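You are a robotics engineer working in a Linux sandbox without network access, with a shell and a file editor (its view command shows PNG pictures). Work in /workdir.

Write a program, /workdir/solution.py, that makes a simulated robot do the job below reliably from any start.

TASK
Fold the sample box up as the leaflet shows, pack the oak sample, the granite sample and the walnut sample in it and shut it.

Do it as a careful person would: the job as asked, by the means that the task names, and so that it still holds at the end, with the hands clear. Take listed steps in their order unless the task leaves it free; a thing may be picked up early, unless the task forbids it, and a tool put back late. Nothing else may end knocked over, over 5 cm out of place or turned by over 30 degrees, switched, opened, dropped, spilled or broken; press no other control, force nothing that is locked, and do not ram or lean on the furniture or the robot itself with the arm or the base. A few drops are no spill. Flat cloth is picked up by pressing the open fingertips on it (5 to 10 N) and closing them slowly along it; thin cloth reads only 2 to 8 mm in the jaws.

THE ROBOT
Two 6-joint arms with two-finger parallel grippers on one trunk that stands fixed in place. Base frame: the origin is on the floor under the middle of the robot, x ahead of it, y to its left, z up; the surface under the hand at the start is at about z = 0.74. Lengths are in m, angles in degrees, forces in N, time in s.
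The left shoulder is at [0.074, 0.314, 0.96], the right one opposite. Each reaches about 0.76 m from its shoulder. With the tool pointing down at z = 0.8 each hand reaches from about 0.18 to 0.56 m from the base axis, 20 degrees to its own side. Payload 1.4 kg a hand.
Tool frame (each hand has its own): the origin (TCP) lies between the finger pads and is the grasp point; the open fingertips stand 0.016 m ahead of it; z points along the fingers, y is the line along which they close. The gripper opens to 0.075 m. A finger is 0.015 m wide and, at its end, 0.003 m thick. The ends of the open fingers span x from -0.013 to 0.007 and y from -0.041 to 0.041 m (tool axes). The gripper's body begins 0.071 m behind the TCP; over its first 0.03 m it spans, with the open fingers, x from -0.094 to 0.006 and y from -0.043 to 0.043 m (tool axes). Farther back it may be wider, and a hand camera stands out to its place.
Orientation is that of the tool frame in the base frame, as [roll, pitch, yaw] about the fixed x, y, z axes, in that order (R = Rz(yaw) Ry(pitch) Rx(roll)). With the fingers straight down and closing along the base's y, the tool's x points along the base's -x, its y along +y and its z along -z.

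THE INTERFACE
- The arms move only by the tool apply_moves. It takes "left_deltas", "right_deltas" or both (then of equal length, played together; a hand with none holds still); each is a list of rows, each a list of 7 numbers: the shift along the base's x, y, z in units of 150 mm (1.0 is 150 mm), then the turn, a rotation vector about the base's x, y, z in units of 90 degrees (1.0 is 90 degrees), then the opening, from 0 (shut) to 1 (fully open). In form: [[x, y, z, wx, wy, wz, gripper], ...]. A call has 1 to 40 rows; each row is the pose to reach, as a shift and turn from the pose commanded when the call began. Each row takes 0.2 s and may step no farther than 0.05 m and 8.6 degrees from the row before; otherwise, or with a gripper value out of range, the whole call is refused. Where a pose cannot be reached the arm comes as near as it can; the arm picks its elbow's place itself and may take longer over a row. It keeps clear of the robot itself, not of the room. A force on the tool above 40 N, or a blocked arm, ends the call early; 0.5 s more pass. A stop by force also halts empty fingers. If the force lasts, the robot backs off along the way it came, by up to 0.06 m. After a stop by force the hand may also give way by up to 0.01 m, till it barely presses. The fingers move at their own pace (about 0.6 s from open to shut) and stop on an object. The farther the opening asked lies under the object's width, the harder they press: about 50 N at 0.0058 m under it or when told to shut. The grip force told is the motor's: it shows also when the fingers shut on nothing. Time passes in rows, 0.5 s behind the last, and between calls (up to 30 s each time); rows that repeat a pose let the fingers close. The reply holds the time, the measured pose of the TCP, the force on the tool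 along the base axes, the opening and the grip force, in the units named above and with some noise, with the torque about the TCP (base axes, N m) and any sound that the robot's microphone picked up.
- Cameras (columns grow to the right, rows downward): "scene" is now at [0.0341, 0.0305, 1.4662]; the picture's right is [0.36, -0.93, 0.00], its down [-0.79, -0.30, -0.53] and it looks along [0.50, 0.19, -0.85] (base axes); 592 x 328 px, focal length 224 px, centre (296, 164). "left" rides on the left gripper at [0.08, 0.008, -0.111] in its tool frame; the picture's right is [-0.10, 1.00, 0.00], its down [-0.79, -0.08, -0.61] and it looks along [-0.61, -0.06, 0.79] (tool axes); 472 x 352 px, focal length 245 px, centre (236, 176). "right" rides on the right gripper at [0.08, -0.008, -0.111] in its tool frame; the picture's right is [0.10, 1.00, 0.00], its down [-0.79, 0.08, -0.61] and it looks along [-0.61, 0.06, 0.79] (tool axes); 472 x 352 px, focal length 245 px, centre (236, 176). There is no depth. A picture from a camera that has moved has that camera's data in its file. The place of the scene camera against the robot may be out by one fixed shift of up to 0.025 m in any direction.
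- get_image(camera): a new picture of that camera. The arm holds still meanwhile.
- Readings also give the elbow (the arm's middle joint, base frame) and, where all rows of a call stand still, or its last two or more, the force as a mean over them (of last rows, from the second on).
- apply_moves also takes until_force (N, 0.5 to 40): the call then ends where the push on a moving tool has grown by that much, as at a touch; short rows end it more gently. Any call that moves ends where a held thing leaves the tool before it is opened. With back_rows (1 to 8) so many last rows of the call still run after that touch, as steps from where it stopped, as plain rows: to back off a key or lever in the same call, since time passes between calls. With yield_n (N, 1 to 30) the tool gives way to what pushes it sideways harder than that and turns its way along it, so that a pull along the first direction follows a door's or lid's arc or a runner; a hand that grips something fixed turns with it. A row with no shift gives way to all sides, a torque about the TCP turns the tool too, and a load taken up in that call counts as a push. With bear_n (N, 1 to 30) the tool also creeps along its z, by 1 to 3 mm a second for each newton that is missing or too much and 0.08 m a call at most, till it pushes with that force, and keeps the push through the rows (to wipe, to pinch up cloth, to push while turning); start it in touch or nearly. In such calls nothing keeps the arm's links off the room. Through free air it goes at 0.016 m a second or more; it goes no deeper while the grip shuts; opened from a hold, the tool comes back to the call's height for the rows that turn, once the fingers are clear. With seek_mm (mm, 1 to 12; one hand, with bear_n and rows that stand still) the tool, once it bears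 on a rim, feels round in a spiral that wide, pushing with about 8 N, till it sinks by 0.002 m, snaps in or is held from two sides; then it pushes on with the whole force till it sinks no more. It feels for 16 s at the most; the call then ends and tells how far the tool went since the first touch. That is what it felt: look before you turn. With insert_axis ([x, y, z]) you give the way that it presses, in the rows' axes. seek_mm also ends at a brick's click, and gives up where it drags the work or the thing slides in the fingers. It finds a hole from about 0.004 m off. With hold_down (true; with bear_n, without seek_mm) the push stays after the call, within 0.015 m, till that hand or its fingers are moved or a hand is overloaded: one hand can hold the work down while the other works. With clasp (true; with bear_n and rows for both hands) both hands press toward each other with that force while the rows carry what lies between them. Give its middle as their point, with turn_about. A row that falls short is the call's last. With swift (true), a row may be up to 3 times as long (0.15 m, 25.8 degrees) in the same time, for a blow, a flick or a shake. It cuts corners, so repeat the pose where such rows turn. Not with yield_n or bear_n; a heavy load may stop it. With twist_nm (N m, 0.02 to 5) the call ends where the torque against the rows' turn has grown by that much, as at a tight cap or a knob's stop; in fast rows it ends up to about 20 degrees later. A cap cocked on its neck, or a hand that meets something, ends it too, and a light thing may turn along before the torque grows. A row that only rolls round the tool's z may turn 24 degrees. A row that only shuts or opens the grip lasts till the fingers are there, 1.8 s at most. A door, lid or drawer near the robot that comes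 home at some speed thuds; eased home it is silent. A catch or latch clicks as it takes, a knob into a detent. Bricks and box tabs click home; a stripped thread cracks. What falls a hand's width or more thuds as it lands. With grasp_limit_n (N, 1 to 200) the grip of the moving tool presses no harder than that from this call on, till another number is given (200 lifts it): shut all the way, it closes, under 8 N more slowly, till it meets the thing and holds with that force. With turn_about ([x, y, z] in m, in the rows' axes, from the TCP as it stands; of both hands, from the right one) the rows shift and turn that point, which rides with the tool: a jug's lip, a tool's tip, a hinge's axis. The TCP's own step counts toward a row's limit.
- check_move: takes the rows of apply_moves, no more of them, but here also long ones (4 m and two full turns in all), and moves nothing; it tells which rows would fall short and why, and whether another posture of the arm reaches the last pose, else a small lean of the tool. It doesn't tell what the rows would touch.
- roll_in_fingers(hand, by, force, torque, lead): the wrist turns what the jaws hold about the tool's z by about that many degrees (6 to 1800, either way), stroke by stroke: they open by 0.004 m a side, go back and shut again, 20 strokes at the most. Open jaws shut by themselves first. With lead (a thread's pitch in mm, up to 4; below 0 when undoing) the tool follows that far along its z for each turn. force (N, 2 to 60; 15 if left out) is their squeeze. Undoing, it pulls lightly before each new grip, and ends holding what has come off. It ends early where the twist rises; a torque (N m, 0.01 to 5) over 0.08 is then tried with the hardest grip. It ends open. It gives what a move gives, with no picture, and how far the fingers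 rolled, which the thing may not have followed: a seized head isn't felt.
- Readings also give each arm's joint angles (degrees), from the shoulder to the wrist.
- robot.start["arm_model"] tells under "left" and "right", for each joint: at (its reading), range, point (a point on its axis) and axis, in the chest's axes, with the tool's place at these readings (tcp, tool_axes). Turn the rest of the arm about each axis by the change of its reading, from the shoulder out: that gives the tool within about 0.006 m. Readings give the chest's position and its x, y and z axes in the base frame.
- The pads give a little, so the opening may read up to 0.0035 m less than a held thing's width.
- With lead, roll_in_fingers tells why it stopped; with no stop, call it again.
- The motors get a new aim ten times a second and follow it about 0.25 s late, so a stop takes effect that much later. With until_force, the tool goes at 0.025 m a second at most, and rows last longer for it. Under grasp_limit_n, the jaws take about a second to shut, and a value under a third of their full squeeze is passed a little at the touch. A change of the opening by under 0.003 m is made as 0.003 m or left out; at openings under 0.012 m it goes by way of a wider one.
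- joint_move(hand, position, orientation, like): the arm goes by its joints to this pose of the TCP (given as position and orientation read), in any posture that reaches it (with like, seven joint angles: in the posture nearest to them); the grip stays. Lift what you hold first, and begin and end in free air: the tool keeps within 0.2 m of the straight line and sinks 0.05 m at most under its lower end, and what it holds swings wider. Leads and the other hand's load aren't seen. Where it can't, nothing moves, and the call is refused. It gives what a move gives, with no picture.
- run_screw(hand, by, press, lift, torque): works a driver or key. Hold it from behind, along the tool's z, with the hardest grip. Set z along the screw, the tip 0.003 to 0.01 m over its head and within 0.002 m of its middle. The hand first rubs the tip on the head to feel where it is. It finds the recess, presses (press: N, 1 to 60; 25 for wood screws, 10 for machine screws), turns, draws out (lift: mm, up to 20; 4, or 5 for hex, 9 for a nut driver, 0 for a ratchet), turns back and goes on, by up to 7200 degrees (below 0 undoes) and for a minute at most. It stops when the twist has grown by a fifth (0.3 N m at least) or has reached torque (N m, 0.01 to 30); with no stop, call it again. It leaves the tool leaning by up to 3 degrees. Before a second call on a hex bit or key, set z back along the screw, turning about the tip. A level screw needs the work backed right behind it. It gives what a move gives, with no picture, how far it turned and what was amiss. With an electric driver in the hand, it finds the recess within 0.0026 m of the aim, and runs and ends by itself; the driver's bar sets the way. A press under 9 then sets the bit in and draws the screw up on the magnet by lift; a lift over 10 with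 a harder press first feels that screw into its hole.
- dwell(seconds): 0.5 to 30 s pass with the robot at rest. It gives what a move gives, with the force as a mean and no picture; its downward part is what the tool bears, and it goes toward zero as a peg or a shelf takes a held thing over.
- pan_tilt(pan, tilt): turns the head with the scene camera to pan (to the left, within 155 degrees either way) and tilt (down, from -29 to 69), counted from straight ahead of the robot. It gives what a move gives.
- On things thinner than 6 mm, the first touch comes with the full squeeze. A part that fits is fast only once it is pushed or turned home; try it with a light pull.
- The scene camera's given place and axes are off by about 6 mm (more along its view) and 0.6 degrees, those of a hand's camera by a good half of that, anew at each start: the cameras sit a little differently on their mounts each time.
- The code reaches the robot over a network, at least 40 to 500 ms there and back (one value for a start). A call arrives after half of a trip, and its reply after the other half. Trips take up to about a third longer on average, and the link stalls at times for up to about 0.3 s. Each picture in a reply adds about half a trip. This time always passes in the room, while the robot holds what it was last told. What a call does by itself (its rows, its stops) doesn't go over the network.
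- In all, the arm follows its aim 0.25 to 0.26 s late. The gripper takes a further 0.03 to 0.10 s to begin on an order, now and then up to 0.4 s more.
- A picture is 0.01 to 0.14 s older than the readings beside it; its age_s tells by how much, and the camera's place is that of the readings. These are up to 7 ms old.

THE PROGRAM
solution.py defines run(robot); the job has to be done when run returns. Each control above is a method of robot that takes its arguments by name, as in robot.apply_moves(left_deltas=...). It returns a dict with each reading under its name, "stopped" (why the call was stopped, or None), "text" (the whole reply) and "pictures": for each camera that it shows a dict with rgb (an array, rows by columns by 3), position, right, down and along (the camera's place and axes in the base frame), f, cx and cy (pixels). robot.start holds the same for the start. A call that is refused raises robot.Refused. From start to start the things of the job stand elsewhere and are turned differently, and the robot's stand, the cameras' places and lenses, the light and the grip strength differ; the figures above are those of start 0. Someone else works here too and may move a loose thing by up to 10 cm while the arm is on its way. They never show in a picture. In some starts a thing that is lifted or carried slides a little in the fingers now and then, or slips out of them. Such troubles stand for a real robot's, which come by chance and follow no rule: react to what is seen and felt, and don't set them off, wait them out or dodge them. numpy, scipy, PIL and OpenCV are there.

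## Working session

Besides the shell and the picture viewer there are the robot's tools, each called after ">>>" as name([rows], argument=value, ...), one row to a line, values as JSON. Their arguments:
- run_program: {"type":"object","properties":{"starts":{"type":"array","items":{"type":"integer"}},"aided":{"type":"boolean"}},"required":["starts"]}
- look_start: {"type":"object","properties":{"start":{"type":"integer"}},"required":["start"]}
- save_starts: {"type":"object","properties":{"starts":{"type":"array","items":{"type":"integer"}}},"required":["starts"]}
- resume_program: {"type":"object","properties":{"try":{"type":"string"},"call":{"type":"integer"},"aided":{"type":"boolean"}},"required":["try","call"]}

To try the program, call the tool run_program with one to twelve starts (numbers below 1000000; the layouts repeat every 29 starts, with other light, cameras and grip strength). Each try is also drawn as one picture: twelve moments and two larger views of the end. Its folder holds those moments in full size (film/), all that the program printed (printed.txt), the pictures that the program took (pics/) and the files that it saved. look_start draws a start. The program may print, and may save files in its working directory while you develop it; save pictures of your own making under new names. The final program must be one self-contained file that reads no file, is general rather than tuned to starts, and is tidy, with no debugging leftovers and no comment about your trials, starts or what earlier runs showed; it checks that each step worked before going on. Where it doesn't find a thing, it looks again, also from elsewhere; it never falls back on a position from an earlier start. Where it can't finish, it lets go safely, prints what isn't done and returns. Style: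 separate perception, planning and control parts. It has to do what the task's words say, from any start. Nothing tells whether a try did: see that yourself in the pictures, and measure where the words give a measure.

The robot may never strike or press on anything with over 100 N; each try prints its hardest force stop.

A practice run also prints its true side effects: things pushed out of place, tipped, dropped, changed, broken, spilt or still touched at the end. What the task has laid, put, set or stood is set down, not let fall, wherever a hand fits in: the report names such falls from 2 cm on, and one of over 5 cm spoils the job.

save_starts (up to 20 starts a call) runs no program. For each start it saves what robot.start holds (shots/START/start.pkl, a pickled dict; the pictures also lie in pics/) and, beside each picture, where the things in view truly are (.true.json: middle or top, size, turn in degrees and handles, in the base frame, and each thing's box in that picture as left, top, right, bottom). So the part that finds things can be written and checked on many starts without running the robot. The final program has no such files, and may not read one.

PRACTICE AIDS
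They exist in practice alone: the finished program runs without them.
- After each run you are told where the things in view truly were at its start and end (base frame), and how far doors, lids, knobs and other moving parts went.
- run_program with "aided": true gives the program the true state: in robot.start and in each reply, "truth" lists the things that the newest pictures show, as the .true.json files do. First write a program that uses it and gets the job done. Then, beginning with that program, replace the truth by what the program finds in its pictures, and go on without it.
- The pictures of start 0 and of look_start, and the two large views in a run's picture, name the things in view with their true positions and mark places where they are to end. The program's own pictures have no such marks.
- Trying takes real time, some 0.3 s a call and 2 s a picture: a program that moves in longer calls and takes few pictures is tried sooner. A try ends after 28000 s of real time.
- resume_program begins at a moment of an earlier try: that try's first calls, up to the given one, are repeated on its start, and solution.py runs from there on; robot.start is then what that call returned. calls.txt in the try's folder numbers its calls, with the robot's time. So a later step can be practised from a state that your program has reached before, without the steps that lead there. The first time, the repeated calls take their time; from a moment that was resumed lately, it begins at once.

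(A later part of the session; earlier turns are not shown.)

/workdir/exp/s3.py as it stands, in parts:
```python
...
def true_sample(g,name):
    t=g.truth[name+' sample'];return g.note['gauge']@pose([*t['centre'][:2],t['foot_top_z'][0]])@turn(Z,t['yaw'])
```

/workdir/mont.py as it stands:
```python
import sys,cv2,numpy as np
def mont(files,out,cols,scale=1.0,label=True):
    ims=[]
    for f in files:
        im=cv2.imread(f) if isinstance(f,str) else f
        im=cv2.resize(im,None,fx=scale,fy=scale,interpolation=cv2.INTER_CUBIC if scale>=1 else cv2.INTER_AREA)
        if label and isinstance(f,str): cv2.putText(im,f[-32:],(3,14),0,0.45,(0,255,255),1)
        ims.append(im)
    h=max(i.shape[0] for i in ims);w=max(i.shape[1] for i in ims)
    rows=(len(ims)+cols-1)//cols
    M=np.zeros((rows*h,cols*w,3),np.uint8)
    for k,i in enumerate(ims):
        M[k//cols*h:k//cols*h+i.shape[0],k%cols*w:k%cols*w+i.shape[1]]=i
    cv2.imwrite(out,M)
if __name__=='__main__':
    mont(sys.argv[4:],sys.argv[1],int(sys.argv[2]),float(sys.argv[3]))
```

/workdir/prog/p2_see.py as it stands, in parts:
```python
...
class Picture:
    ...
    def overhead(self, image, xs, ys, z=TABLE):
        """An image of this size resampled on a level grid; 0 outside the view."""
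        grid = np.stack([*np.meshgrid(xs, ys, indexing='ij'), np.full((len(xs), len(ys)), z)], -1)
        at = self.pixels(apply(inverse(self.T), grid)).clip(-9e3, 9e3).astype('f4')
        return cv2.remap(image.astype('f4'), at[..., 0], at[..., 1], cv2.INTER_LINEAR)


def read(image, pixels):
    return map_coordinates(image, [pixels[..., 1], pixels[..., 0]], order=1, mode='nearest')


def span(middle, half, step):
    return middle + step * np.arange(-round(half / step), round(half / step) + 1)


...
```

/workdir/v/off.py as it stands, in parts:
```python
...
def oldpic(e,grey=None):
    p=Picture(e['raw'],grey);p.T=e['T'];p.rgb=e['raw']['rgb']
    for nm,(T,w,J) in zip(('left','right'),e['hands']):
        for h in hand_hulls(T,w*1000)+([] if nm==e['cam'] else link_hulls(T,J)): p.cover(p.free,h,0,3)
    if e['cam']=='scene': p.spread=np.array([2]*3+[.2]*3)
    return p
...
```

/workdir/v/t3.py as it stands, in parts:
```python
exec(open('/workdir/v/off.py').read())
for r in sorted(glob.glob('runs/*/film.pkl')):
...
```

View /workdir/v/a.png

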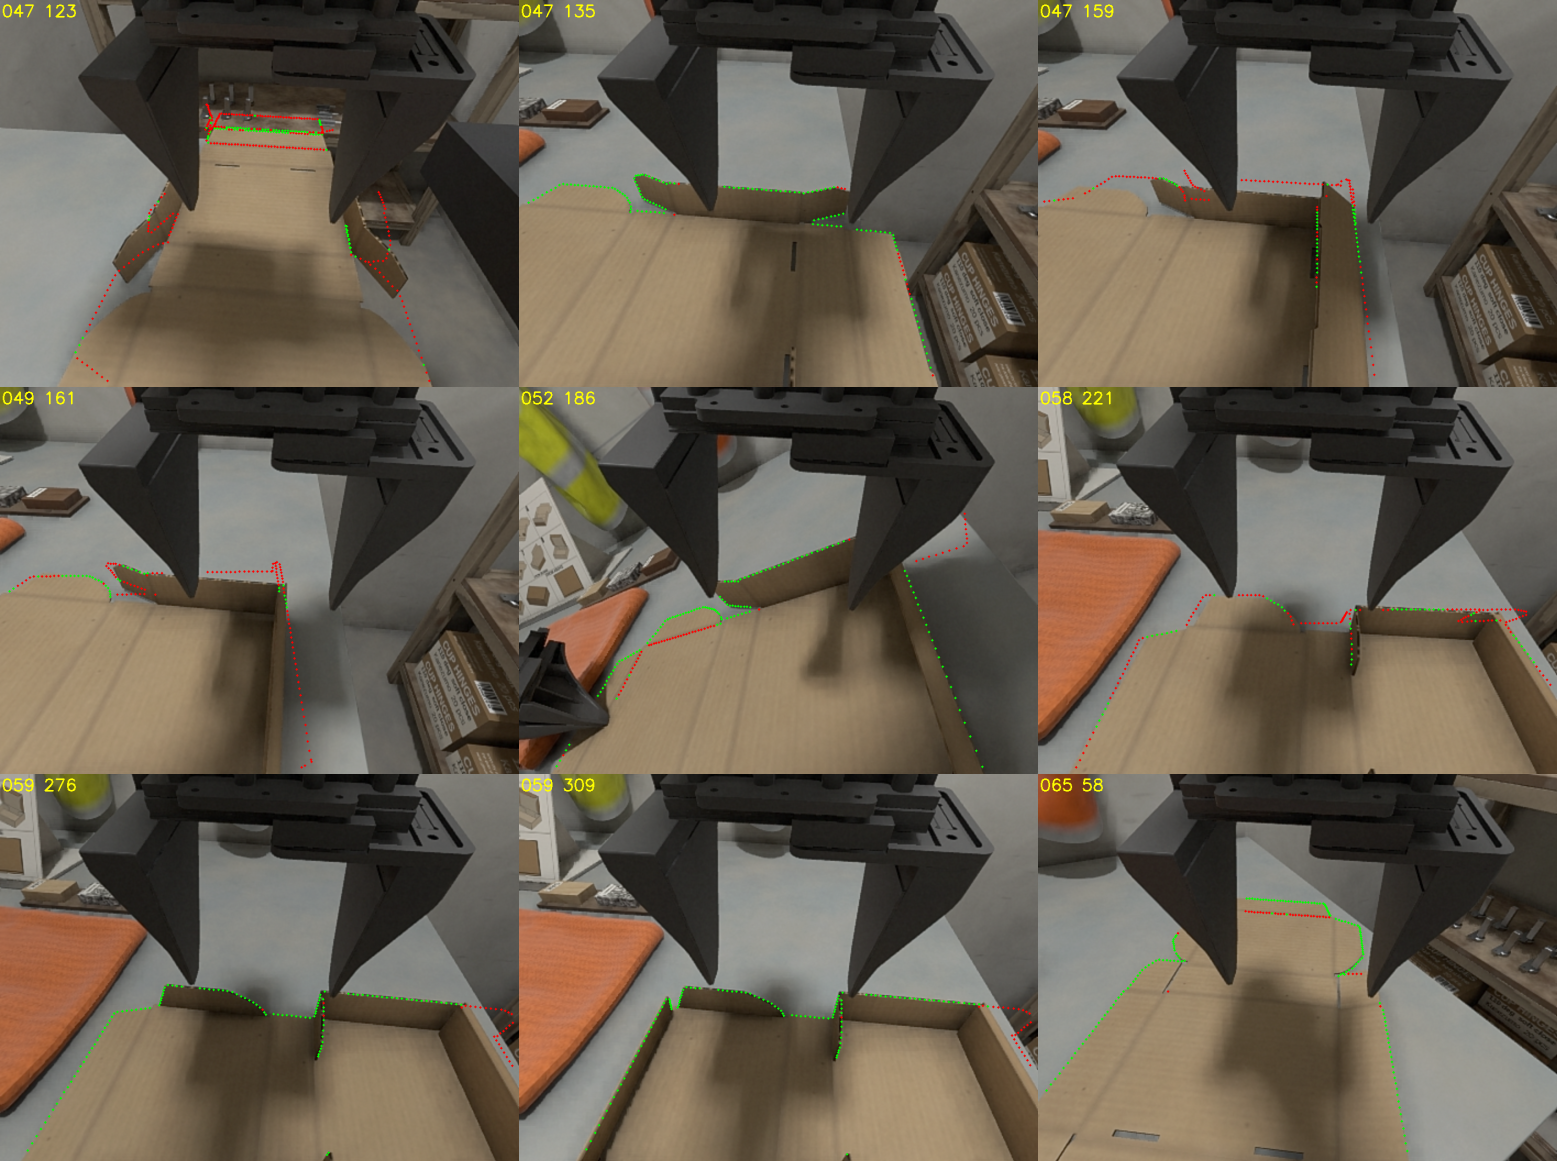

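```bash
cd /workdir; cat > v/t5.py <<'E'
exec(open('/workdir/v/off.py').read())
ims=[]
f=pickle.load(open('runs/064_start2/film.pkl','rb'))
for i,nm in ((1,'oak'),(13,'oak'),(7,'oak'),(9,'granite'),(15,'granite'),(17,'walnut'),(23,'walnut'),(0,'oak'),(0,'granite'),(0,'walnut')):
    e=f[i];p=oldpic(e,np.array([.01,.03]));T={t['name']:t for t in e['truth']}
    if nm+' sample' not in T: continue
    t=T[nm+' sample'];c=t['centre'];xs,ys=span(c[0],.05,.0004),span(c[1],.06,.0004)
    o=np.dstack([p.overhead(p.rgb[...,k],xs,ys,t['foot_top_z'][1]) for k in (2,1,0)]);o=(255*(o/o.max())**.7).astype('u1')[::-1,::-1].copy()
    for k in range(0,301,25): o[:6,k:k+1]=255;o[k:k+1,:6]=255
    cv2.putText(o,f"{i} {t['yaw']}",(13,244),0,.6,(0,255,255),1);ims.append(o)
mont(ims,'v/a.png',5,1)
E
python3 v/t5.py
```

```text
(no output)
```

View /workdir/v/a.png

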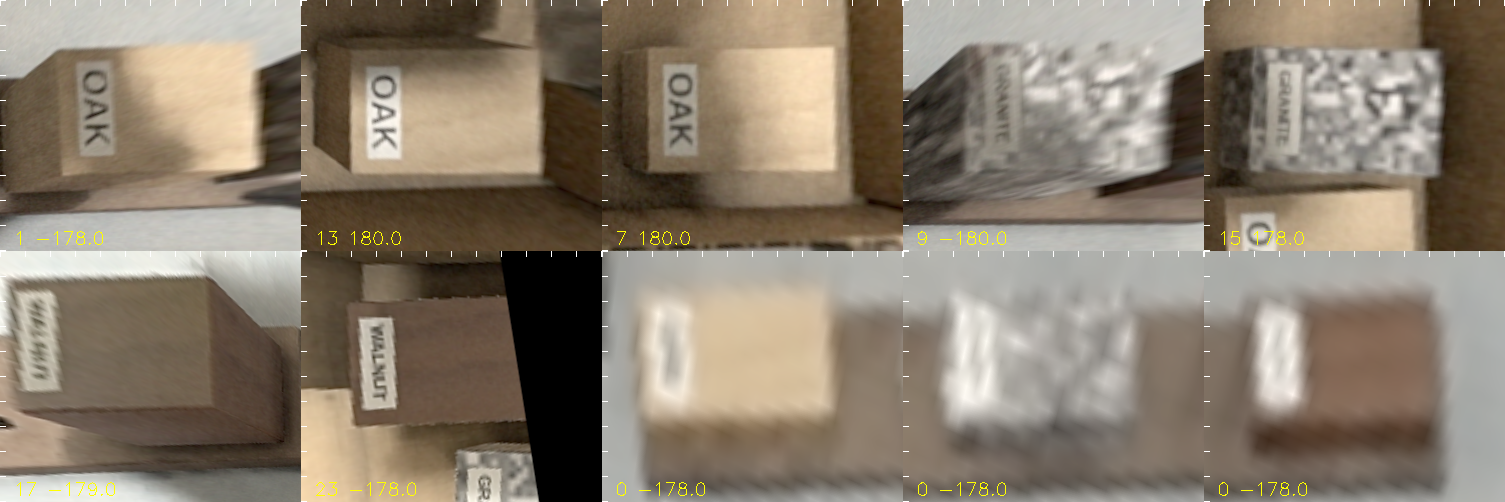

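```bash
cd /workdir; ls; ls prog src exp v; wc -l prog/* src/* exp/*.py
```

```text
__pycache__
exp
last.sh
mk.sh
mont.py
pics
prog
resume.pkl
rs.sh
runs
shots
solution.py
src
start0
tab.py
v
exp:
c1.py
c2.py
e1.py
e10.py
e11.py
e12.py
e13.py
e14.py
e15.py
e2.py
e3.py
e4.py
e5.py
e6.py
e7.py
e8.py
e9.py
g1.py
k0.py
k1.py
k2.py
k3.py
lay.py
r.py
s1.py
s2.py
s3.py
s4.py

prog:
p1_geo.py
p2_see.py

src:
base.py
box.py
ctl.py
geo.py
mot.py
see0.py

v:
a.png
armfit.py
avg.png
b.png
c.png
col.py
fits.pkl
flatfit.py
ik1.py
ims.pkl
m.py
off.py
p.py
rect.py
refine.py
stiff.py
t.py
t1.py
t2.py
t3.py
t4.py
t5.py
tips.py
tips2.py
   289 prog/p1_geo.py
   365 prog/p2_see.py
    41 src/base.py
    22 src/box.py
   132 src/ctl.py
    72 src/geo.py
    76 src/mot.py
   118 src/see0.py
    18 exp/c1.py
    20 exp/c2.py
    17 exp/e1.py
    21 exp/e10.py
     4 exp/e11.py
    23 exp/e12.py
    19 exp/e13.py
    23 exp/e14.py
    19 exp/e15.py
    26 exp/e2.py
    25 exp/e3.py
    28 exp/e4.py
    30 exp/e5.py
    13 exp/e6.py
    24 exp/e7.py
    28 exp/e8.py
     8 exp/e9.py
    18 exp/g1.py
     5 exp/k0.py
    13 exp/k1.py
    25 exp/k2.py
     7 exp/k3.py
    13 exp/lay.py
     8 exp/r.py
   232 exp/s1.py
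    60 exp/s2.py
    48 exp/s3.py
    23 exp/s4.py
  1913 total
```

```bash
cd /workdir; cat prog/p1_geo.py
```

```text
"""Fold the sample box as its leaflet shows, pack the three samples in it and shut it.

Poses are 4 x 4 matrices in metres. Numbers written out are in millimetres, degrees and newtons.
The file has five parts: models, perception, planning, control and the job.
"""
import copy
import itertools
from collections import namedtuple

import cv2
import numpy as np
from scipy.ndimage import map_coordinates
from scipy.optimize import least_squares
from scipy.spatial.transform import Rotation

X, Y, Z = np.eye(3)
TABLE = 0.74


class Trouble(Exception):
    """A step cannot be done."""


# ---------------------------------------------------------------------------------------------
# Models: poses, the box, the samples, the hand and the arm
# ---------------------------------------------------------------------------------------------

def unit(v):
    return np.asarray(v, float) / np.linalg.norm(v)


def sin(deg):
    return np.sin(np.radians(deg))


def cos(deg):
    return np.cos(np.radians(deg))


def wrap(deg):
    return (deg + 180) % 360 - 180


def heading(v):
    return np.degrees(np.arctan2(v[1], v[0]))


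def spin(vector):
    return cv2.Rodrigues(np.asarray(vector, float))[0]


def unspin(R):
    return Rotation.from_matrix(R[:3, :3]).as_rotvec()


def pose(p=(0, 0, 0), R=np.eye(3)):
    T = np.eye(4)
    T[:3, :3], T[:3, 3] = R, p
    return T


def from_axes(p, axes):
    return pose(p, Rotation.from_matrix(np.array(axes).T).as_matrix())


def shift(x=0, y=0, z=0):
    return pose(np.array([x, y, z]) / 1000)


def turn(axis, deg, about=(0, 0, 0)):
    R, centre = spin(unit(axis) * np.radians(deg)), np.array(about) / 1000
    return pose(centre - R @ centre, R)


def nudge(x):
    """A small change of pose: three shifts and three turns."""
    return pose(np.asarray(x[:3]) / 1000, spin(np.radians(x[3:])))


def offset(T):
    return np.r_[T[:3, 3] * 1000, np.degrees(unspin(T))]


def inverse(T):
    return pose(-T[:3, :3].T @ T[:3, 3], T[:3, :3].T)


def apply(T, points):
    return np.asarray(points) @ T[:3, :3].T + T[:3, 3]


def blend(A, B, s):
    R = spin(s * unspin(B[:3, :3] @ A[:3, :3].T)) @ A[:3, :3]
    return pose(A[:3, 3] + s * (B[:3, 3] - A[:3, 3]), R)


def apart(A, B):
    """Distance and angle between two poses."""
    angle = np.degrees(np.linalg.norm(unspin(A[:3, :3] @ B[:3, :3].T)))
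    return 1000 * np.linalg.norm(A[:3, 3] - B[:3, 3]), angle


def up(T, height):
    return shift(z=height) @ T


def on_table(x, y, yaw=0, z=TABLE):
    return pose([x, y, z]) @ turn(Z, yaw)


# The box frame lies on the table under the middle of the floor: x from the front wall to the
# back wall, y toward side +1. Outlines are those of the flat blank. The floor and the back wall
# both turn about the crease between them, so that either of the two may lie on the table.
Panel = namedtuple('Panel', 'parent about axis outline')
Box = namedtuple('Box', 'pose angles')
CARD = 3
WALL = 49
BACK_CREASE = (76.5, 0, 1.5)


def make_panels():
    def mirrored(*half):
        return list(half) + [(x, -y) for x, y in half[::-1]]

    panels = {
        'floor': Panel(None, BACK_CREASE, Y, mirrored((-76.5, 101.5), (76.5, 101.5))),
        'front': Panel('floor', (-76.5, 0, 1.5), Y, mirrored((-125.6, 101), (-76.5, 101))),
        'top': Panel('front', (-125.6, 0, 1.5), Y, mirrored((-132.4, 98.5), (-125.6, 98.5))),
        'inner': Panel('top', (-132.4, 0, 1.5), Y, mirrored((-180.3, 96), (-132.4, 98.5))),
        'back': Panel(None, BACK_CREASE, -Y, mirrored((76.5, 100.5), (125.4, 100.5))),
        'lid': Panel('back', (125.4, 0, 1.5), -Y, mirrored((125.4, 97), (269.5, 97))),
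        'tuck': Panel('lid', (269.5, 0, 1.5), -Y, mirrored((269.5, 91), (310, 79.5)))}
    for s in (1, -1):
        def sided(*points):
            return [(x, s * y) for x, y in points][::s]

        panels['side', s] = Panel('floor', (0, s * 101.5, 1.5), s * X, sided(
            (-73.2, 150.5), (73.2, 150.5), (73.2, 101.5), (-73.2, 101.5)))
        panels['front ear', s] = Panel(('side', s), (-73.2, 0, 1.5), Y, sided(
            (-133, 103), (-133, 139.5), (-114, 148.7), (-73.2, 148.7), (-73.2, 103)))
        panels['back ear', s] = Panel(('side', s), (73.2, 0, 1.5), -Y, sided(
            (73.2, 148), (111, 148), (130, 138.5), (130, 103), (73.2, 103)))
        panels['wing', s] = Panel('lid', (0, s * 97, 1.5), s * X, sided(
            (131, 97), (137, 111), (149, 123), (173, 137.3), (246, 137.3), (263, 97)))
    return panels


def lineage(name):
    return [] if name is None else [name] + lineage(PANELS[name].parent)


PANELS = make_panels()
NAMES = list(PANELS)
MOVES_WITH = np.array([[hinge in lineage(name) for hinge in NAMES] for name in NAMES])
OUTLINES = [np.c_[p.outline, [CARD / 2] * len(p.outline)] / 1000 for p in PANELS.values()]


def bent(box, angles):
    return Box(box.pose, {**box.angles, **angles})


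def frames(box):
    """For each panel, the pose that takes its points from the flat blank to where they are."""
    out = {None: box.pose}
    for name, p in PANELS.items():
        out[name] = out[p.parent] @ turn(p.axis, box.angles.get(name, 0), p.about)
    return np.array([out[name] for name in NAMES])


def frame(box, name):
    return frames(box)[NAMES.index(name)]


def corners(box):
    return [apply(T, outline) for T, outline in zip(frames(box), OUTLINES)]


# A sample's frame lies under its middle, with x along its length and toward its label.
Sample = namedtuple('Sample', 'pose score')
SAMPLES = ('oak', 'granite', 'walnut')
SAMPLE_SIZE = (75, 50, 19)
BOARD = 9

DOWN = pose(R=np.diag([-1., 1, -1]))
TIP = 16
OPEN = 75
FINGER_ENDS = np.array([[5.4, 39.2, TIP], [5.4, -39.2, TIP]]) / 1000
# Outer corners of the camera and of the gripper's body, in the tool frame.
BULK = np.array([(x, s * y, z) for s in (1, -1) for x, y, z in
                 ((97, 29, -98), (111, 29, -116), (12, 55, -71), (-94, 55, -71))]) / 1000


def hand_hulls(T, width):
    """Convex pieces that cover the fingers and the gripper's body."""
    slices = [(TIP, -5, 3), (0, -20, 6), (-52, -66, 22), (-72, -84, 22)]
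    parts = [[(x, s * (width / 2 + y), z) for z, back, thick in piece for x in (7, back)
              for y in (0, thick)] for s in (1, -1) for piece in (slices[:2], slices[1:])]
    parts.append(list(itertools.product((-94, 12), (-62, 62), (-69, -100))))
    return [apply(T, np.array(part) / 1000) for part in parts]


def link_hulls(T, joints):
    """Convex pieces that cover the links and the hand's camera."""
    cube = np.array(list(itertools.product((-0.04, 0.04), repeat=3)))
    ends = [*joints[1:5], apply(T, [-0.044, 0, -0.1]), apply(T, [0.07, 0, -0.13])]
    return [np.r_[a + cube, b + cube] for a, b in zip(ends, ends[1:])]


JOINTS = [0, 1, 3, 4, 5, 6]


class Chain:
    """Kinematics of one arm, in the base frame; joint angles are in radians."""

    def __init__(self, model, chest):
        self.at = np.radians(model['at'])[JOINTS]
        self.range = np.radians(model['range'])[JOINTS]
        self.point = apply(chest, np.array(model['point'])[JOINTS])
        self.axis = np.array([chest[:3, :3] @ unit(a) for a in np.array(model['axis'])[JOINTS]])
        self.tool = chest @ from_axes(model['tcp'], model['tool_axes'])

    def corrected(self, x):
        """The same arm with offsets x[:6] in its joints and x[6:12] in its stand."""
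        stand = pose(self.point[0]) @ nudge(x[6:12]) @ pose(-self.point[0])
        chain = copy.copy(self)
        chain.at = self.at - np.radians(x[:6])
        chain.point = apply(stand, self.point)
        chain.axis = self.axis @ stand[:3, :3].T
        chain.tool = stand @ self.tool
        return chain

    def forward(self, q):
        """The tool's pose, its Jacobian and the places of the joints."""
        R, t, points, axes = np.eye(3), np.zeros(3), np.empty((6, 3)), np.empty((6, 3))
        for i in range(6):
            points[i], axes[i] = R @ self.point[i] + t, R @ self.axis[i]
            Ri = spin(self.axis[i] * (q[i] - self.at[i]))
            t, R = t + R @ (self.point[i] - Ri @ self.point[i]), R @ Ri
        T = pose(t, R) @ self.tool
        return T, np.r_[np.cross(axes, T[:3, 3] - points).T, axes.T], points

    def solve(self, T, q, margin=0.0):
        """Joint angles near q for the pose T, and whether they reach it."""
        weight = np.array([1, 1, 1, 0.2, 0.2, 0.2])
        for _ in range(40):
            now, J, _ = self.forward(q)
            miss = weight * np.r_[T[:3, 3] - now[:3, 3], unspin(T[:3, :3] @ now[:3, :3].T)]
            if np.linalg.norm(miss) < 1e-4:
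                break
            J = weight[:, None] * J
            step = np.linalg.solve(J.T @ J + 1e-4 * np.eye(6), J.T @ miss)
            step *= 0.35 / max(np.abs(step).max(), 0.35)
            q = np.clip(q + step, self.range[:, 0] + margin, self.range[:, 1] - margin)
        return q, np.linalg.norm(miss) < 0.002

    def search(self, T, q, margin=0.0):
        """As solve, but also from other postures."""
        facing = heading(T[:3, 3] - 0.2 * T[:3, 2] - self.point[0])
        postures = ([20, 80, 70, 90, 0], [50, 60, 10, 90, 0], [20, 100, 40, 50, -60],
                    [20, 100, 40, 130, 60])
        for seed in [q] + [np.radians([facing, *rest]) for rest in postures]:
            q, reached = self.solve(T, seed, margin)
            if reached:
                break
        return q, reached

    def bearing(self, T):
        return heading(T[:3, 3] - self.point[0])

    def inward(self, T):
        """The level direction from a pose to the shoulder."""
        return unit((self.point[0] - T[:3, 3]) * [1, 1, 0])

    def spans(self, T):
        """A quick test of whether the wrist is near enough to the shoulder."""
        wrist = apply(T, [-0.044, 0, -0.24]) - self.point[0]
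        return np.hypot(np.hypot(*wrist[:2]) - 0.02, wrist[2] - 0.041) < 0.506

    def follows(self, poses, q):
        """Whether the arm can go through these poses without changing its posture."""
        if not all(self.spans(T) for T in poses):
            return False
        q, reached = self.search(poses[0], q, 0.05)
        for T in poses[1:]:
            if reached:
                q, reached = self.solve(T, q, 0.05)
        return reached
```

```bash
cd /workdir; cat prog/p2_see.py
```

```text
# ---------------------------------------------------------------------------------------------
# Perception
# ---------------------------------------------------------------------------------------------

class Picture:
    """A picture with its camera, its colours measured against grey, and what the arms hide."""

    def __init__(self, shot, grey=None):
        self.f, self.centre = shot['f'], np.array([shot['cx'], shot['cy']]) - 0.5
        self.T = from_axes(shot['position'], [shot['right'], shot['down'], shot['along']])
        self.spread = np.array([1.2] * 3 + [0.2] * 3)
        rgb = cv2.GaussianBlur(shot['rgb'].astype('f4'), (0, 0), 0.7) + 3
        self.light = np.log(rgb.mean(2))
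        colour = np.log(rgb[..., :1] / rgb[..., 1:])
        if grey is None:
            bright = colour[self.light > np.percentile(self.light, 40)]
            low, high = np.percentile(bright[:, 1], [10, 35])
            grey = bright[(bright[:, 1] >= low) & (bright[:, 1] <= high)].mean(0)
        self.grey = grey
        self.red, self.warm = (colour - grey).transpose(2, 0, 1).copy()
        self.brown = np.maximum(self.warm - 5.5 * np.maximum(self.red - 0.4, 0), -0.1)
        self.free = np.ones_like(self.light)

    def pixels(self, points):
        """Pixels of points given in the camera's frame."""
        return points[..., :2] / np.maximum(points[..., 2:], 0.01) * self.f + self.centre

    def rays(self, pixels):
        return np.c_[(pixels - self.centre) / self.f, np.ones(len(pixels))]

    def cover(self, image, points, value, grow=0):
        """Paints the convex hull of points of the base frame into an image of this size."""
        points = apply(inverse(self.T), points)
        if points[:, 2].max() > 0.02:
            hull = cv2.convexHull(np.round(self.pixels(points).clip(-9e3, 9e3)).astype('i4'))
            cv2.fillConvexPoly(image, hull, value)
            if grow:
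                cv2.polylines(image, [hull], True, value, 2 * grow)

    def card(self):
        """1 where the colour is that of card, -1 where it is not, 0 where the view is barred."""
        return np.clip((self.brown - 0.26) / 0.12, -1, 1) * self.free

    def overhead(self, image, xs, ys, z=TABLE):
        """An image of this size resampled on a level grid; 0 outside the view."""
        grid = np.stack([*np.meshgrid(xs, ys, indexing='ij'), np.full((len(xs), len(ys)), z)], -1)
        at = self.pixels(apply(inverse(self.T), grid)).clip(-9e3, 9e3).astype('f4')
        return cv2.remap(image.astype('f4'), at[..., 0], at[..., 1], cv2.INTER_LINEAR)


def read(image, pixels):
    return map_coordinates(image, [pixels[..., 1], pixels[..., 0]], order=1, mode='nearest')


def span(middle, half, step):
    return middle + step * np.arange(-round(half / step), round(half / step) + 1)


# --- the bench ---

Bench = namedtuple('Bench', 'front right shirt')


def find_bench(picture):
    """The x of the table's front edge, the y of its right edge and of the shirt's right edge."""
    step = 0.004
    xs, ys = span(0.45, 0.4, step), span(-0.15, 0.65, step)
    orange = picture.overhead((picture.red > 0.5) * picture.free, xs, ys, TABLE + 0.015) > 0.5
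    count, labels, stats, _ = cv2.connectedComponentsWithStats(orange.astype('u1'))
    if count < 2 or stats[1:, 4].max() * step ** 2 < 0.02:
        return None
    rows, columns = np.nonzero(labels == 1 + stats[1:, 4].argmax())
    shirt, near = ys[int(np.percentile(columns, 1))], int(np.percentile(rows, 1))
    light, warm, free = (picture.overhead(image, xs, ys)
                         for image in (picture.light, picture.warm, picture.free))
    bare = (free > 0.99) & (warm < 0.2)

    def first_edge(axis, start, rows):
        """The first line of the grid below start along which bare table meets the dark."""
        def beside(image, by):
            return np.roll(image, -by, axis)[rows]

        known = beside(bare, 2) & (beside(free, -2) > 0.99)
        dark = (known & (beside(light, 2) - beside(light, -2) > 0.15)).sum(1 - axis)
        lines = np.nonzero((dark * step > 0.12) & (dark > 0.4 * known.sum(1 - axis)))[0]
        lines = lines[(lines < start) & (lines > 3)]
        return int(np.median(lines[lines > lines.max() - 5])) if len(lines) else None

    front = first_edge(0, near + 3, slice(None))
    right = first_edge(1, np.searchsorted(ys, shirt - 0.3), slice(near, None))
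    return None if front is None or right is None else Bench(xs[front], ys[right], shirt)


# --- the box ---

def make_rim():
    """Points along all edges of the panels: place, direction and panel. A crease comes once."""
    rows = []
    for i, (name, panel) in enumerate(PANELS.items()):
        points = OUTLINES[i] * 1000
        creases = [p for p in PANELS.values() if p.parent == name]
        for a, b in zip(points, np.roll(points, -1, 0)):
            if not any(np.abs(np.cross([a - p.about, b - p.about], p.axis)).max() < 0.2
                       for p in creases):
                count = int(np.linalg.norm(b - a) // 5)
                rows += [[*(a + (b - a) * (k + 0.5) / count) / 1000, *unit(b - a), i]
                         for k in range(count)]
    rows = np.array(rows)
    return rows[:, :3] * [1, 1, 0], rows[:, 3:6], rows[:, 6].astype(int)


RIM_POINT, RIM_WAY, RIM_PANEL = make_rim()
Edges = namedtuple('Edges', 'pixel normal point panel bare')
Fit = namedtuple('Fit', 'box cameras doubt found share')


def depths(placed, rays):
    """How far along each ray each panel lies; infinite where the ray misses it."""
    out = np.full((len(placed), len(rays)), np.inf)
    for i, T in enumerate(placed):
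        origin, ways = -T[:3, 3] @ T[:3, :3], rays @ T[:3, :3]
        t = (CARD / 2000 - origin[2]) / np.where(np.abs(ways[:, 2]) < 1e-9, 1e-9, ways[:, 2])
        hit = (origin + t[:, None] * ways)[:, None] - OUTLINES[i]
        side = np.roll(OUTLINES[i], -1, 0) - OUTLINES[i]
        inside = (hit[..., 0] * side[:, 1] >= hit[..., 1] * side[:, 0]).all(1) & (t > 0)
        out[i, inside] = t[inside]
    return out


def visible_edges(picture, placed, panels):
    """The rim points of the chosen panels that stand out against what lies behind them.

    The panels' frames are given in the camera's frame.
    """
    chosen = panels[RIM_PANEL]
    panel = RIM_PANEL[chosen]
    R = placed[panel, :3, :3]
    point = np.einsum('nij,nj->ni', R, RIM_POINT[chosen]) + placed[panel, :3, 3]
    way, face = np.einsum('nij,nj->ni', R, RIM_WAY[chosen]), R[:, :, 2]
    across = np.cross(point, way)
    across *= np.where((across * np.cross(face, way)).sum(1) < 0, -1, 1)[:, None]
    point = point + face * np.where((across * face).sum(1) > 0, 0.003, 0.0007)[:, None]
    normal = across[:, :2] / np.linalg.norm(across[:, :2], axis=1)[:, None]
    pixel = picture.pixels(point)
    ok = (point[:, 2] > 0.03) & (np.abs(pixel - picture.centre) < picture.centre - 5).all(1)
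    ok &= read(picture.free, pixel) > 0.99
    pixel, normal, point, panel = pixel[ok], normal[ok], point[ok], panel[ok]
    before, behind = depths(placed, point), depths(placed, picture.rays(pixel + 4 * normal))
    before[panel, np.arange(len(panel))] = np.inf
    ok = (before.min(0) > 0.985) & (np.abs(behind - point[:, 2]).min(0) > 0.008)
    return Edges(pixel[ok], normal[ok], point[ok], panel[ok], np.isinf(behind.min(0))[ok])


def contrast(picture, edges, steps):
    """How well an edge shows at so many pixels beside each point: 1 is just enough."""
    normal = edges.normal[:, None]
    at = edges.pixel[:, None] + steps[:, None] * normal
    inside, outside = at - 1.3 * normal, at + 1.3 * normal
    colour = (read(picture.brown, inside) - read(picture.brown, outside)) / 0.12
    shade = np.abs(read(picture.light, inside) - read(picture.light, outside)) / 0.1
    return np.where(edges.bare[:, None], colour, shade) * (read(picture.free, at) > 0.99)


def misses(picture, edges, reach):
    """How many pixels beside each point the edge is seen, and whether one is seen."""
    steps = np.arange(-reach - 0.5, reach + 0.6, 0.5)
    strength = contrast(picture, edges, steps)
    best = (np.minimum(strength, 4) * (1 - 0.4 * (steps / reach) ** 2)).argmax(1)
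    best = np.clip(best, 1, len(steps) - 2)
    a, b, c = (strength[np.arange(len(best)), best + k] for k in (-1, 0, 1))
    fraction = np.clip(0.5 * (a - c) / np.minimum(a - 2 * b + c, -1e-6), -1.5, 1.5)
    return steps[best] + 0.5 * fraction, (b > 1) & (a > 0) & (c > 0)


def fit_edges(pictures, box, loose, slack, reaches, panels=np.ones(len(NAMES), bool)):
    """Fits the box's pose, its angles and the cameras to the edges seen.

    slack tells how far the pose may be out, loose the same for the angles that may be.
    """
    first_camera = 6 + len(NAMES)
    spread = np.r_[slack, [loose.get(name, 1e-3) for name in NAMES],
                   np.ravel([p.spread for p in pictures])]
    x = np.zeros(len(spread))

    def unpack():
        angles = {name: box.angles.get(name, 0) + d for name, d in zip(NAMES, x[6:])}
        cameras = [p.T @ nudge(d) for p, d in zip(pictures, x[first_camera:].reshape(-1, 6))]
        return Box(box.pose @ nudge(x[:6]), angles), cameras

    for reach in reaches:
        now, cameras = unpack()
        rows, wanted, trust, tried = [], [], [], 0
        for j, (picture, camera) in enumerate(zip(pictures, cameras)):
            placed, root = inverse(camera) @ frames(now), inverse(camera) @ now.pose
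            edges = visible_edges(picture, placed, panels)
            miss, seen = misses(picture, edges, reach)
            P, n = edges.point, edges.normal
            g = np.c_[n, -(n * P[:, :2]).sum(1) / P[:, 2]] * picture.f / P[:, 2:]
            J = np.zeros((len(P), len(x)))
            J[:, :3] = g @ root[:3, :3] / 1000
            J[:, 3:6] = np.radians(np.cross(P - root[:3, 3], g) @ root[:3, :3])
            for i, (T, panel) in enumerate(zip(placed, PANELS.values())):
                moment = np.cross(P - apply(T, np.array(panel.about) / 1000), g)
                J[:, 6 + i] = np.radians(moment @ T[:3, :3] @ panel.axis) * MOVES_WITH[edges.panel, i]
            column = first_camera + 6 * j
            J[:, column:column + 6] = -np.c_[g / 1000, np.radians(np.cross(P, g))]
            rows.append(J[seen])
            wanted.append(miss[seen])
            trust.append(np.where(edges.bare, 1, 0.4)[seen])
            tried += len(P)
        J, miss, trust = map(np.concatenate, (rows, wanted, trust))
        change = np.zeros(len(x))
        for _ in range(6):
            left = miss - J @ change
            weight = trust / (1 + (left / max(0.5, reach / 5)) ** 2) / max(0.7, reach / 2) ** 2
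            H = J.T @ (weight[:, None] * J) + np.diag(spread ** -2.0)
            change = np.linalg.solve(H, J.T @ (weight * miss) - x / spread ** 2)
        x = x + change
    found = int((np.abs(left) < 1.2).sum())
    return Fit(*unpack(), np.linalg.inv(H), found, found / max(tried, 1))


def match_outline(pictures, box, reach, yaws, unsure={}):
    """Slides and turns the box's silhouette over the table to where card is seen.

    unsure gives the range of angles that are not known; what these panels sweep is left out.
    """
    step, half = 0.004, 0.36
    x, y = box.pose[:2, 3]
    xs, ys = span(x, half + reach / 1000, step), span(y, half + reach / 1000, step)
    seen = [p.overhead(p.card(), xs, ys) for p in pictures]
    moved = MOVES_WITH[:, [name in unsure for name in NAMES]].any(1)
    firm = list(itertools.compress(corners(box), ~moved))
    swept = [points for name, (low, high) in unsure.items() for angle in np.linspace(low, high, 5)
             for points in itertools.compress(corners(bent(box, {name: angle})), moved)]
    size = 2 * round(half / step) + 1
    moves = (xs - x)[size // 2:-(size // 2)]
    cost = 2000 * (moves[:, None] ** 2 + moves ** 2)

    def shadow(polygons, turned, eye):
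        image = np.zeros((size, size), 'u1')
        for points in polygons:
            rays = apply(turned, points) - eye
            ground = eye + rays * (TABLE - eye[2]) / np.minimum(rays[:, 2:], -0.02)
            cells = (ground[:, 1::-1] - [y, x]) / step + size // 2
            cv2.fillConvexPoly(image, np.round(cells * 16).astype('i4'), 1, shift=4)
        return image

    best = (-np.inf, box.pose)
    for yaw in yaws:
        turned, score = box.pose @ turn(Z, yaw) @ inverse(box.pose), -cost
        for picture, card in zip(pictures, seen):
            eye = picture.T[:3, 3]
            inside = shadow(firm, turned, eye)
            fringe = cv2.dilate(inside, np.ones((9, 9))) > inside | shadow(swept, turned, eye)
            score = score + cv2.matchTemplate(card, inside.astype('f4') - fringe, cv2.TM_CCORR)
        i, j = np.unravel_index(score.argmax(), score.shape)
        if score[i, j] > best[0]:
            best = (score[i, j], pose([moves[i], moves[j], 0]) @ turned @ box.pose)
    return Box(best[1], box.angles)


def agreement(pictures, box, hinge):
    """How well the panels that move with a hinge agree with the edges and the card seen."""
    placed, score = frames(box), 0
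    for picture in pictures:
        edges = visible_edges(picture, inverse(picture.T) @ placed,
                              MOVES_WITH[:, NAMES.index(hinge)])
        strength = contrast(picture, edges, np.arange(-1.5, 1.6, 0.75)).max(1, initial=0)
        score += (np.clip(strength, 0, 2) - 0.8).sum()
        covered = np.zeros_like(picture.light)
        for T, outline in zip(placed, OUTLINES):
            picture.cover(covered, apply(T, outline), 1)
        score += (covered * picture.card()).sum() / 25
    return score


def track_box(pictures, box, unsure={}, reach=60):
    """Finds the box anew near where it was, and the unsure angles within their ranges."""
    flat = [6, 6, 0.3, 0.1, 0.1, 2]
    firm = ~MOVES_WITH[:, [name in unsure for name in NAMES]].any(1)
    loose = {name: 1.5 for name in NAMES if abs(box.angles.get(name, 0)) > 8}
    box = match_outline(pictures, box, reach, span(0, reach / 4, 3), unsure)
    box = match_outline(pictures, box, 12, span(0, 2, 1), unsure)
    box = fit_edges(pictures, box, loose, flat, (8, 5, 3), firm).box
    for hinge, (low, high) in unsure.items():
        angles = np.arange(low, high + 1, 3 if hinge not in ('floor', 'back', 'lid') else 1.5)
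        scores = [agreement(pictures, bent(box, {hinge: angle}), hinge) for angle in angles]
        box = bent(box, {hinge: angles[np.argmax(scores)]})
    fit = fit_edges(pictures, box, {**loose, **dict.fromkeys(unsure, 6)}, flat, (4, 3, 2, 2))
    level = on_table(*fit.box.pose[:2, 3], heading(fit.box.pose[:, 0]))
    return fit._replace(box=Box(level, fit.box.angles))


def find_box(picture, angles, unsure={}):
    """Searches the whole table for the box."""
    box = Box(on_table(0.45, -0.2), angles)
    return match_outline([picture], box, 300, range(0, 360, 4), unsure)


# --- calibration ---

ARM_SPREAD = np.r_[0.7, 0.7, 1, 2.5, 2.5, 2.5, [5] * 3, [0.4] * 3, [3.5] * 3, [0.4] * 3]


def fit_camera(picture, box, reach):
    """Where a camera truly is, from its view of the box."""
    picture = copy.copy(picture)
    for slide, yaws in ((reach, span(0, 9, 3)), (12, span(0, 2, 1))):
        seen = match_outline([picture], box, slide, yaws)
        picture.T = box.pose @ inverse(seen.pose) @ picture.T
    picture.spread = np.array([20] * 3 + [4] * 3)
    return fit_edges([picture], box, {}, [1e-3] * 6, (20, 12, 8, 5, 3, 2, 2))


def find_finger_ends(pictures):
    """The pixels of the two open fingertips, which stay put while the background changes."""
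    image = np.exp(np.percentile([p.light for p in pictures], 70, axis=0)).astype('f4')
    half, zoom, ends = 20, 6, []
    for near in pictures[0].pixels(apply(inverse(pictures[0].mount), FINGER_ENDS)):
        window = np.array([[1 / zoom, 0, near[0] - half], [0, 1 / zoom, near[1] - half]])
        patch = cv2.warpAffine(image, window, (2 * half * zoom,) * 2,
                               flags=cv2.WARP_INVERSE_MAP | cv2.INTER_CUBIC)
        dark = patch < (np.median(patch[:6 * zoom]) + np.percentile(patch[-5 * zoom:], 15)) / 2
        labels = cv2.connectedComponents(dark.astype('u1'))[1]
        rows, columns = np.nonzero(labels == np.bincount(labels[-1], dark[-1]).argmax())
        end = columns[rows <= rows.min() + 2 * zoom].mean(), rows.min()
        ends.append(np.array(end) / zoom + near - half)
    return np.array(ends)


def calibrate_arm(chain, pictures, box, slack):
    """Offsets of the joints, the stand and the camera, from the hand's pictures of the box.

    Returns them with the box as the corrected arm sees it, or None if the pictures disagree.
    """
    views = []
    for picture in pictures:
        fit = fit_camera(picture, box, 80)
        if fit.found > 60 and fit.share > 0.5:
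            doubt = fit.doubt[-6:, -6:] + np.diag([0.7] * 3 + [0.15] * 3) ** 2
            views.append((picture, inverse(box.pose) @ fit.cameras[0],
                          np.linalg.cholesky(np.linalg.inv(doubt)).T))
    if len(views) < 5:
        return None
    ends, first = find_finger_ends(pictures), pictures[0]
    spread = np.r_[ARM_SPREAD, slack, slack, slack / 5]

    def placed(x):
        return box.pose @ nudge([x[18], x[19], 0, 0, 0, x[20]])

    def residuals(x):
        arm, mount = chain.corrected(x), nudge(x[12:18])
        cameras = [weight @ offset(inverse(arm.forward(p.q)[0] @ p.mount @ mount) @ placed(x) @ seen)
                   for p, seen, weight in views]
        fingers = first.pixels(apply(inverse(first.mount @ mount), FINGER_ENDS)) - ends
        return np.r_[np.ravel(cameras), fingers.ravel() / 0.4, x / spread]

    best = least_squares(residuals, np.zeros(21), loss='soft_l1', f_scale=2)
    errors = np.sqrt((best.fun[:6 * len(views)].reshape(-1, 6) ** 2).mean(1))
    if (errors < 2.5).sum() < max(5, 0.7 * len(views)):
        return None
    return best.x[:18], Box(placed(best.x), box.angles)
```

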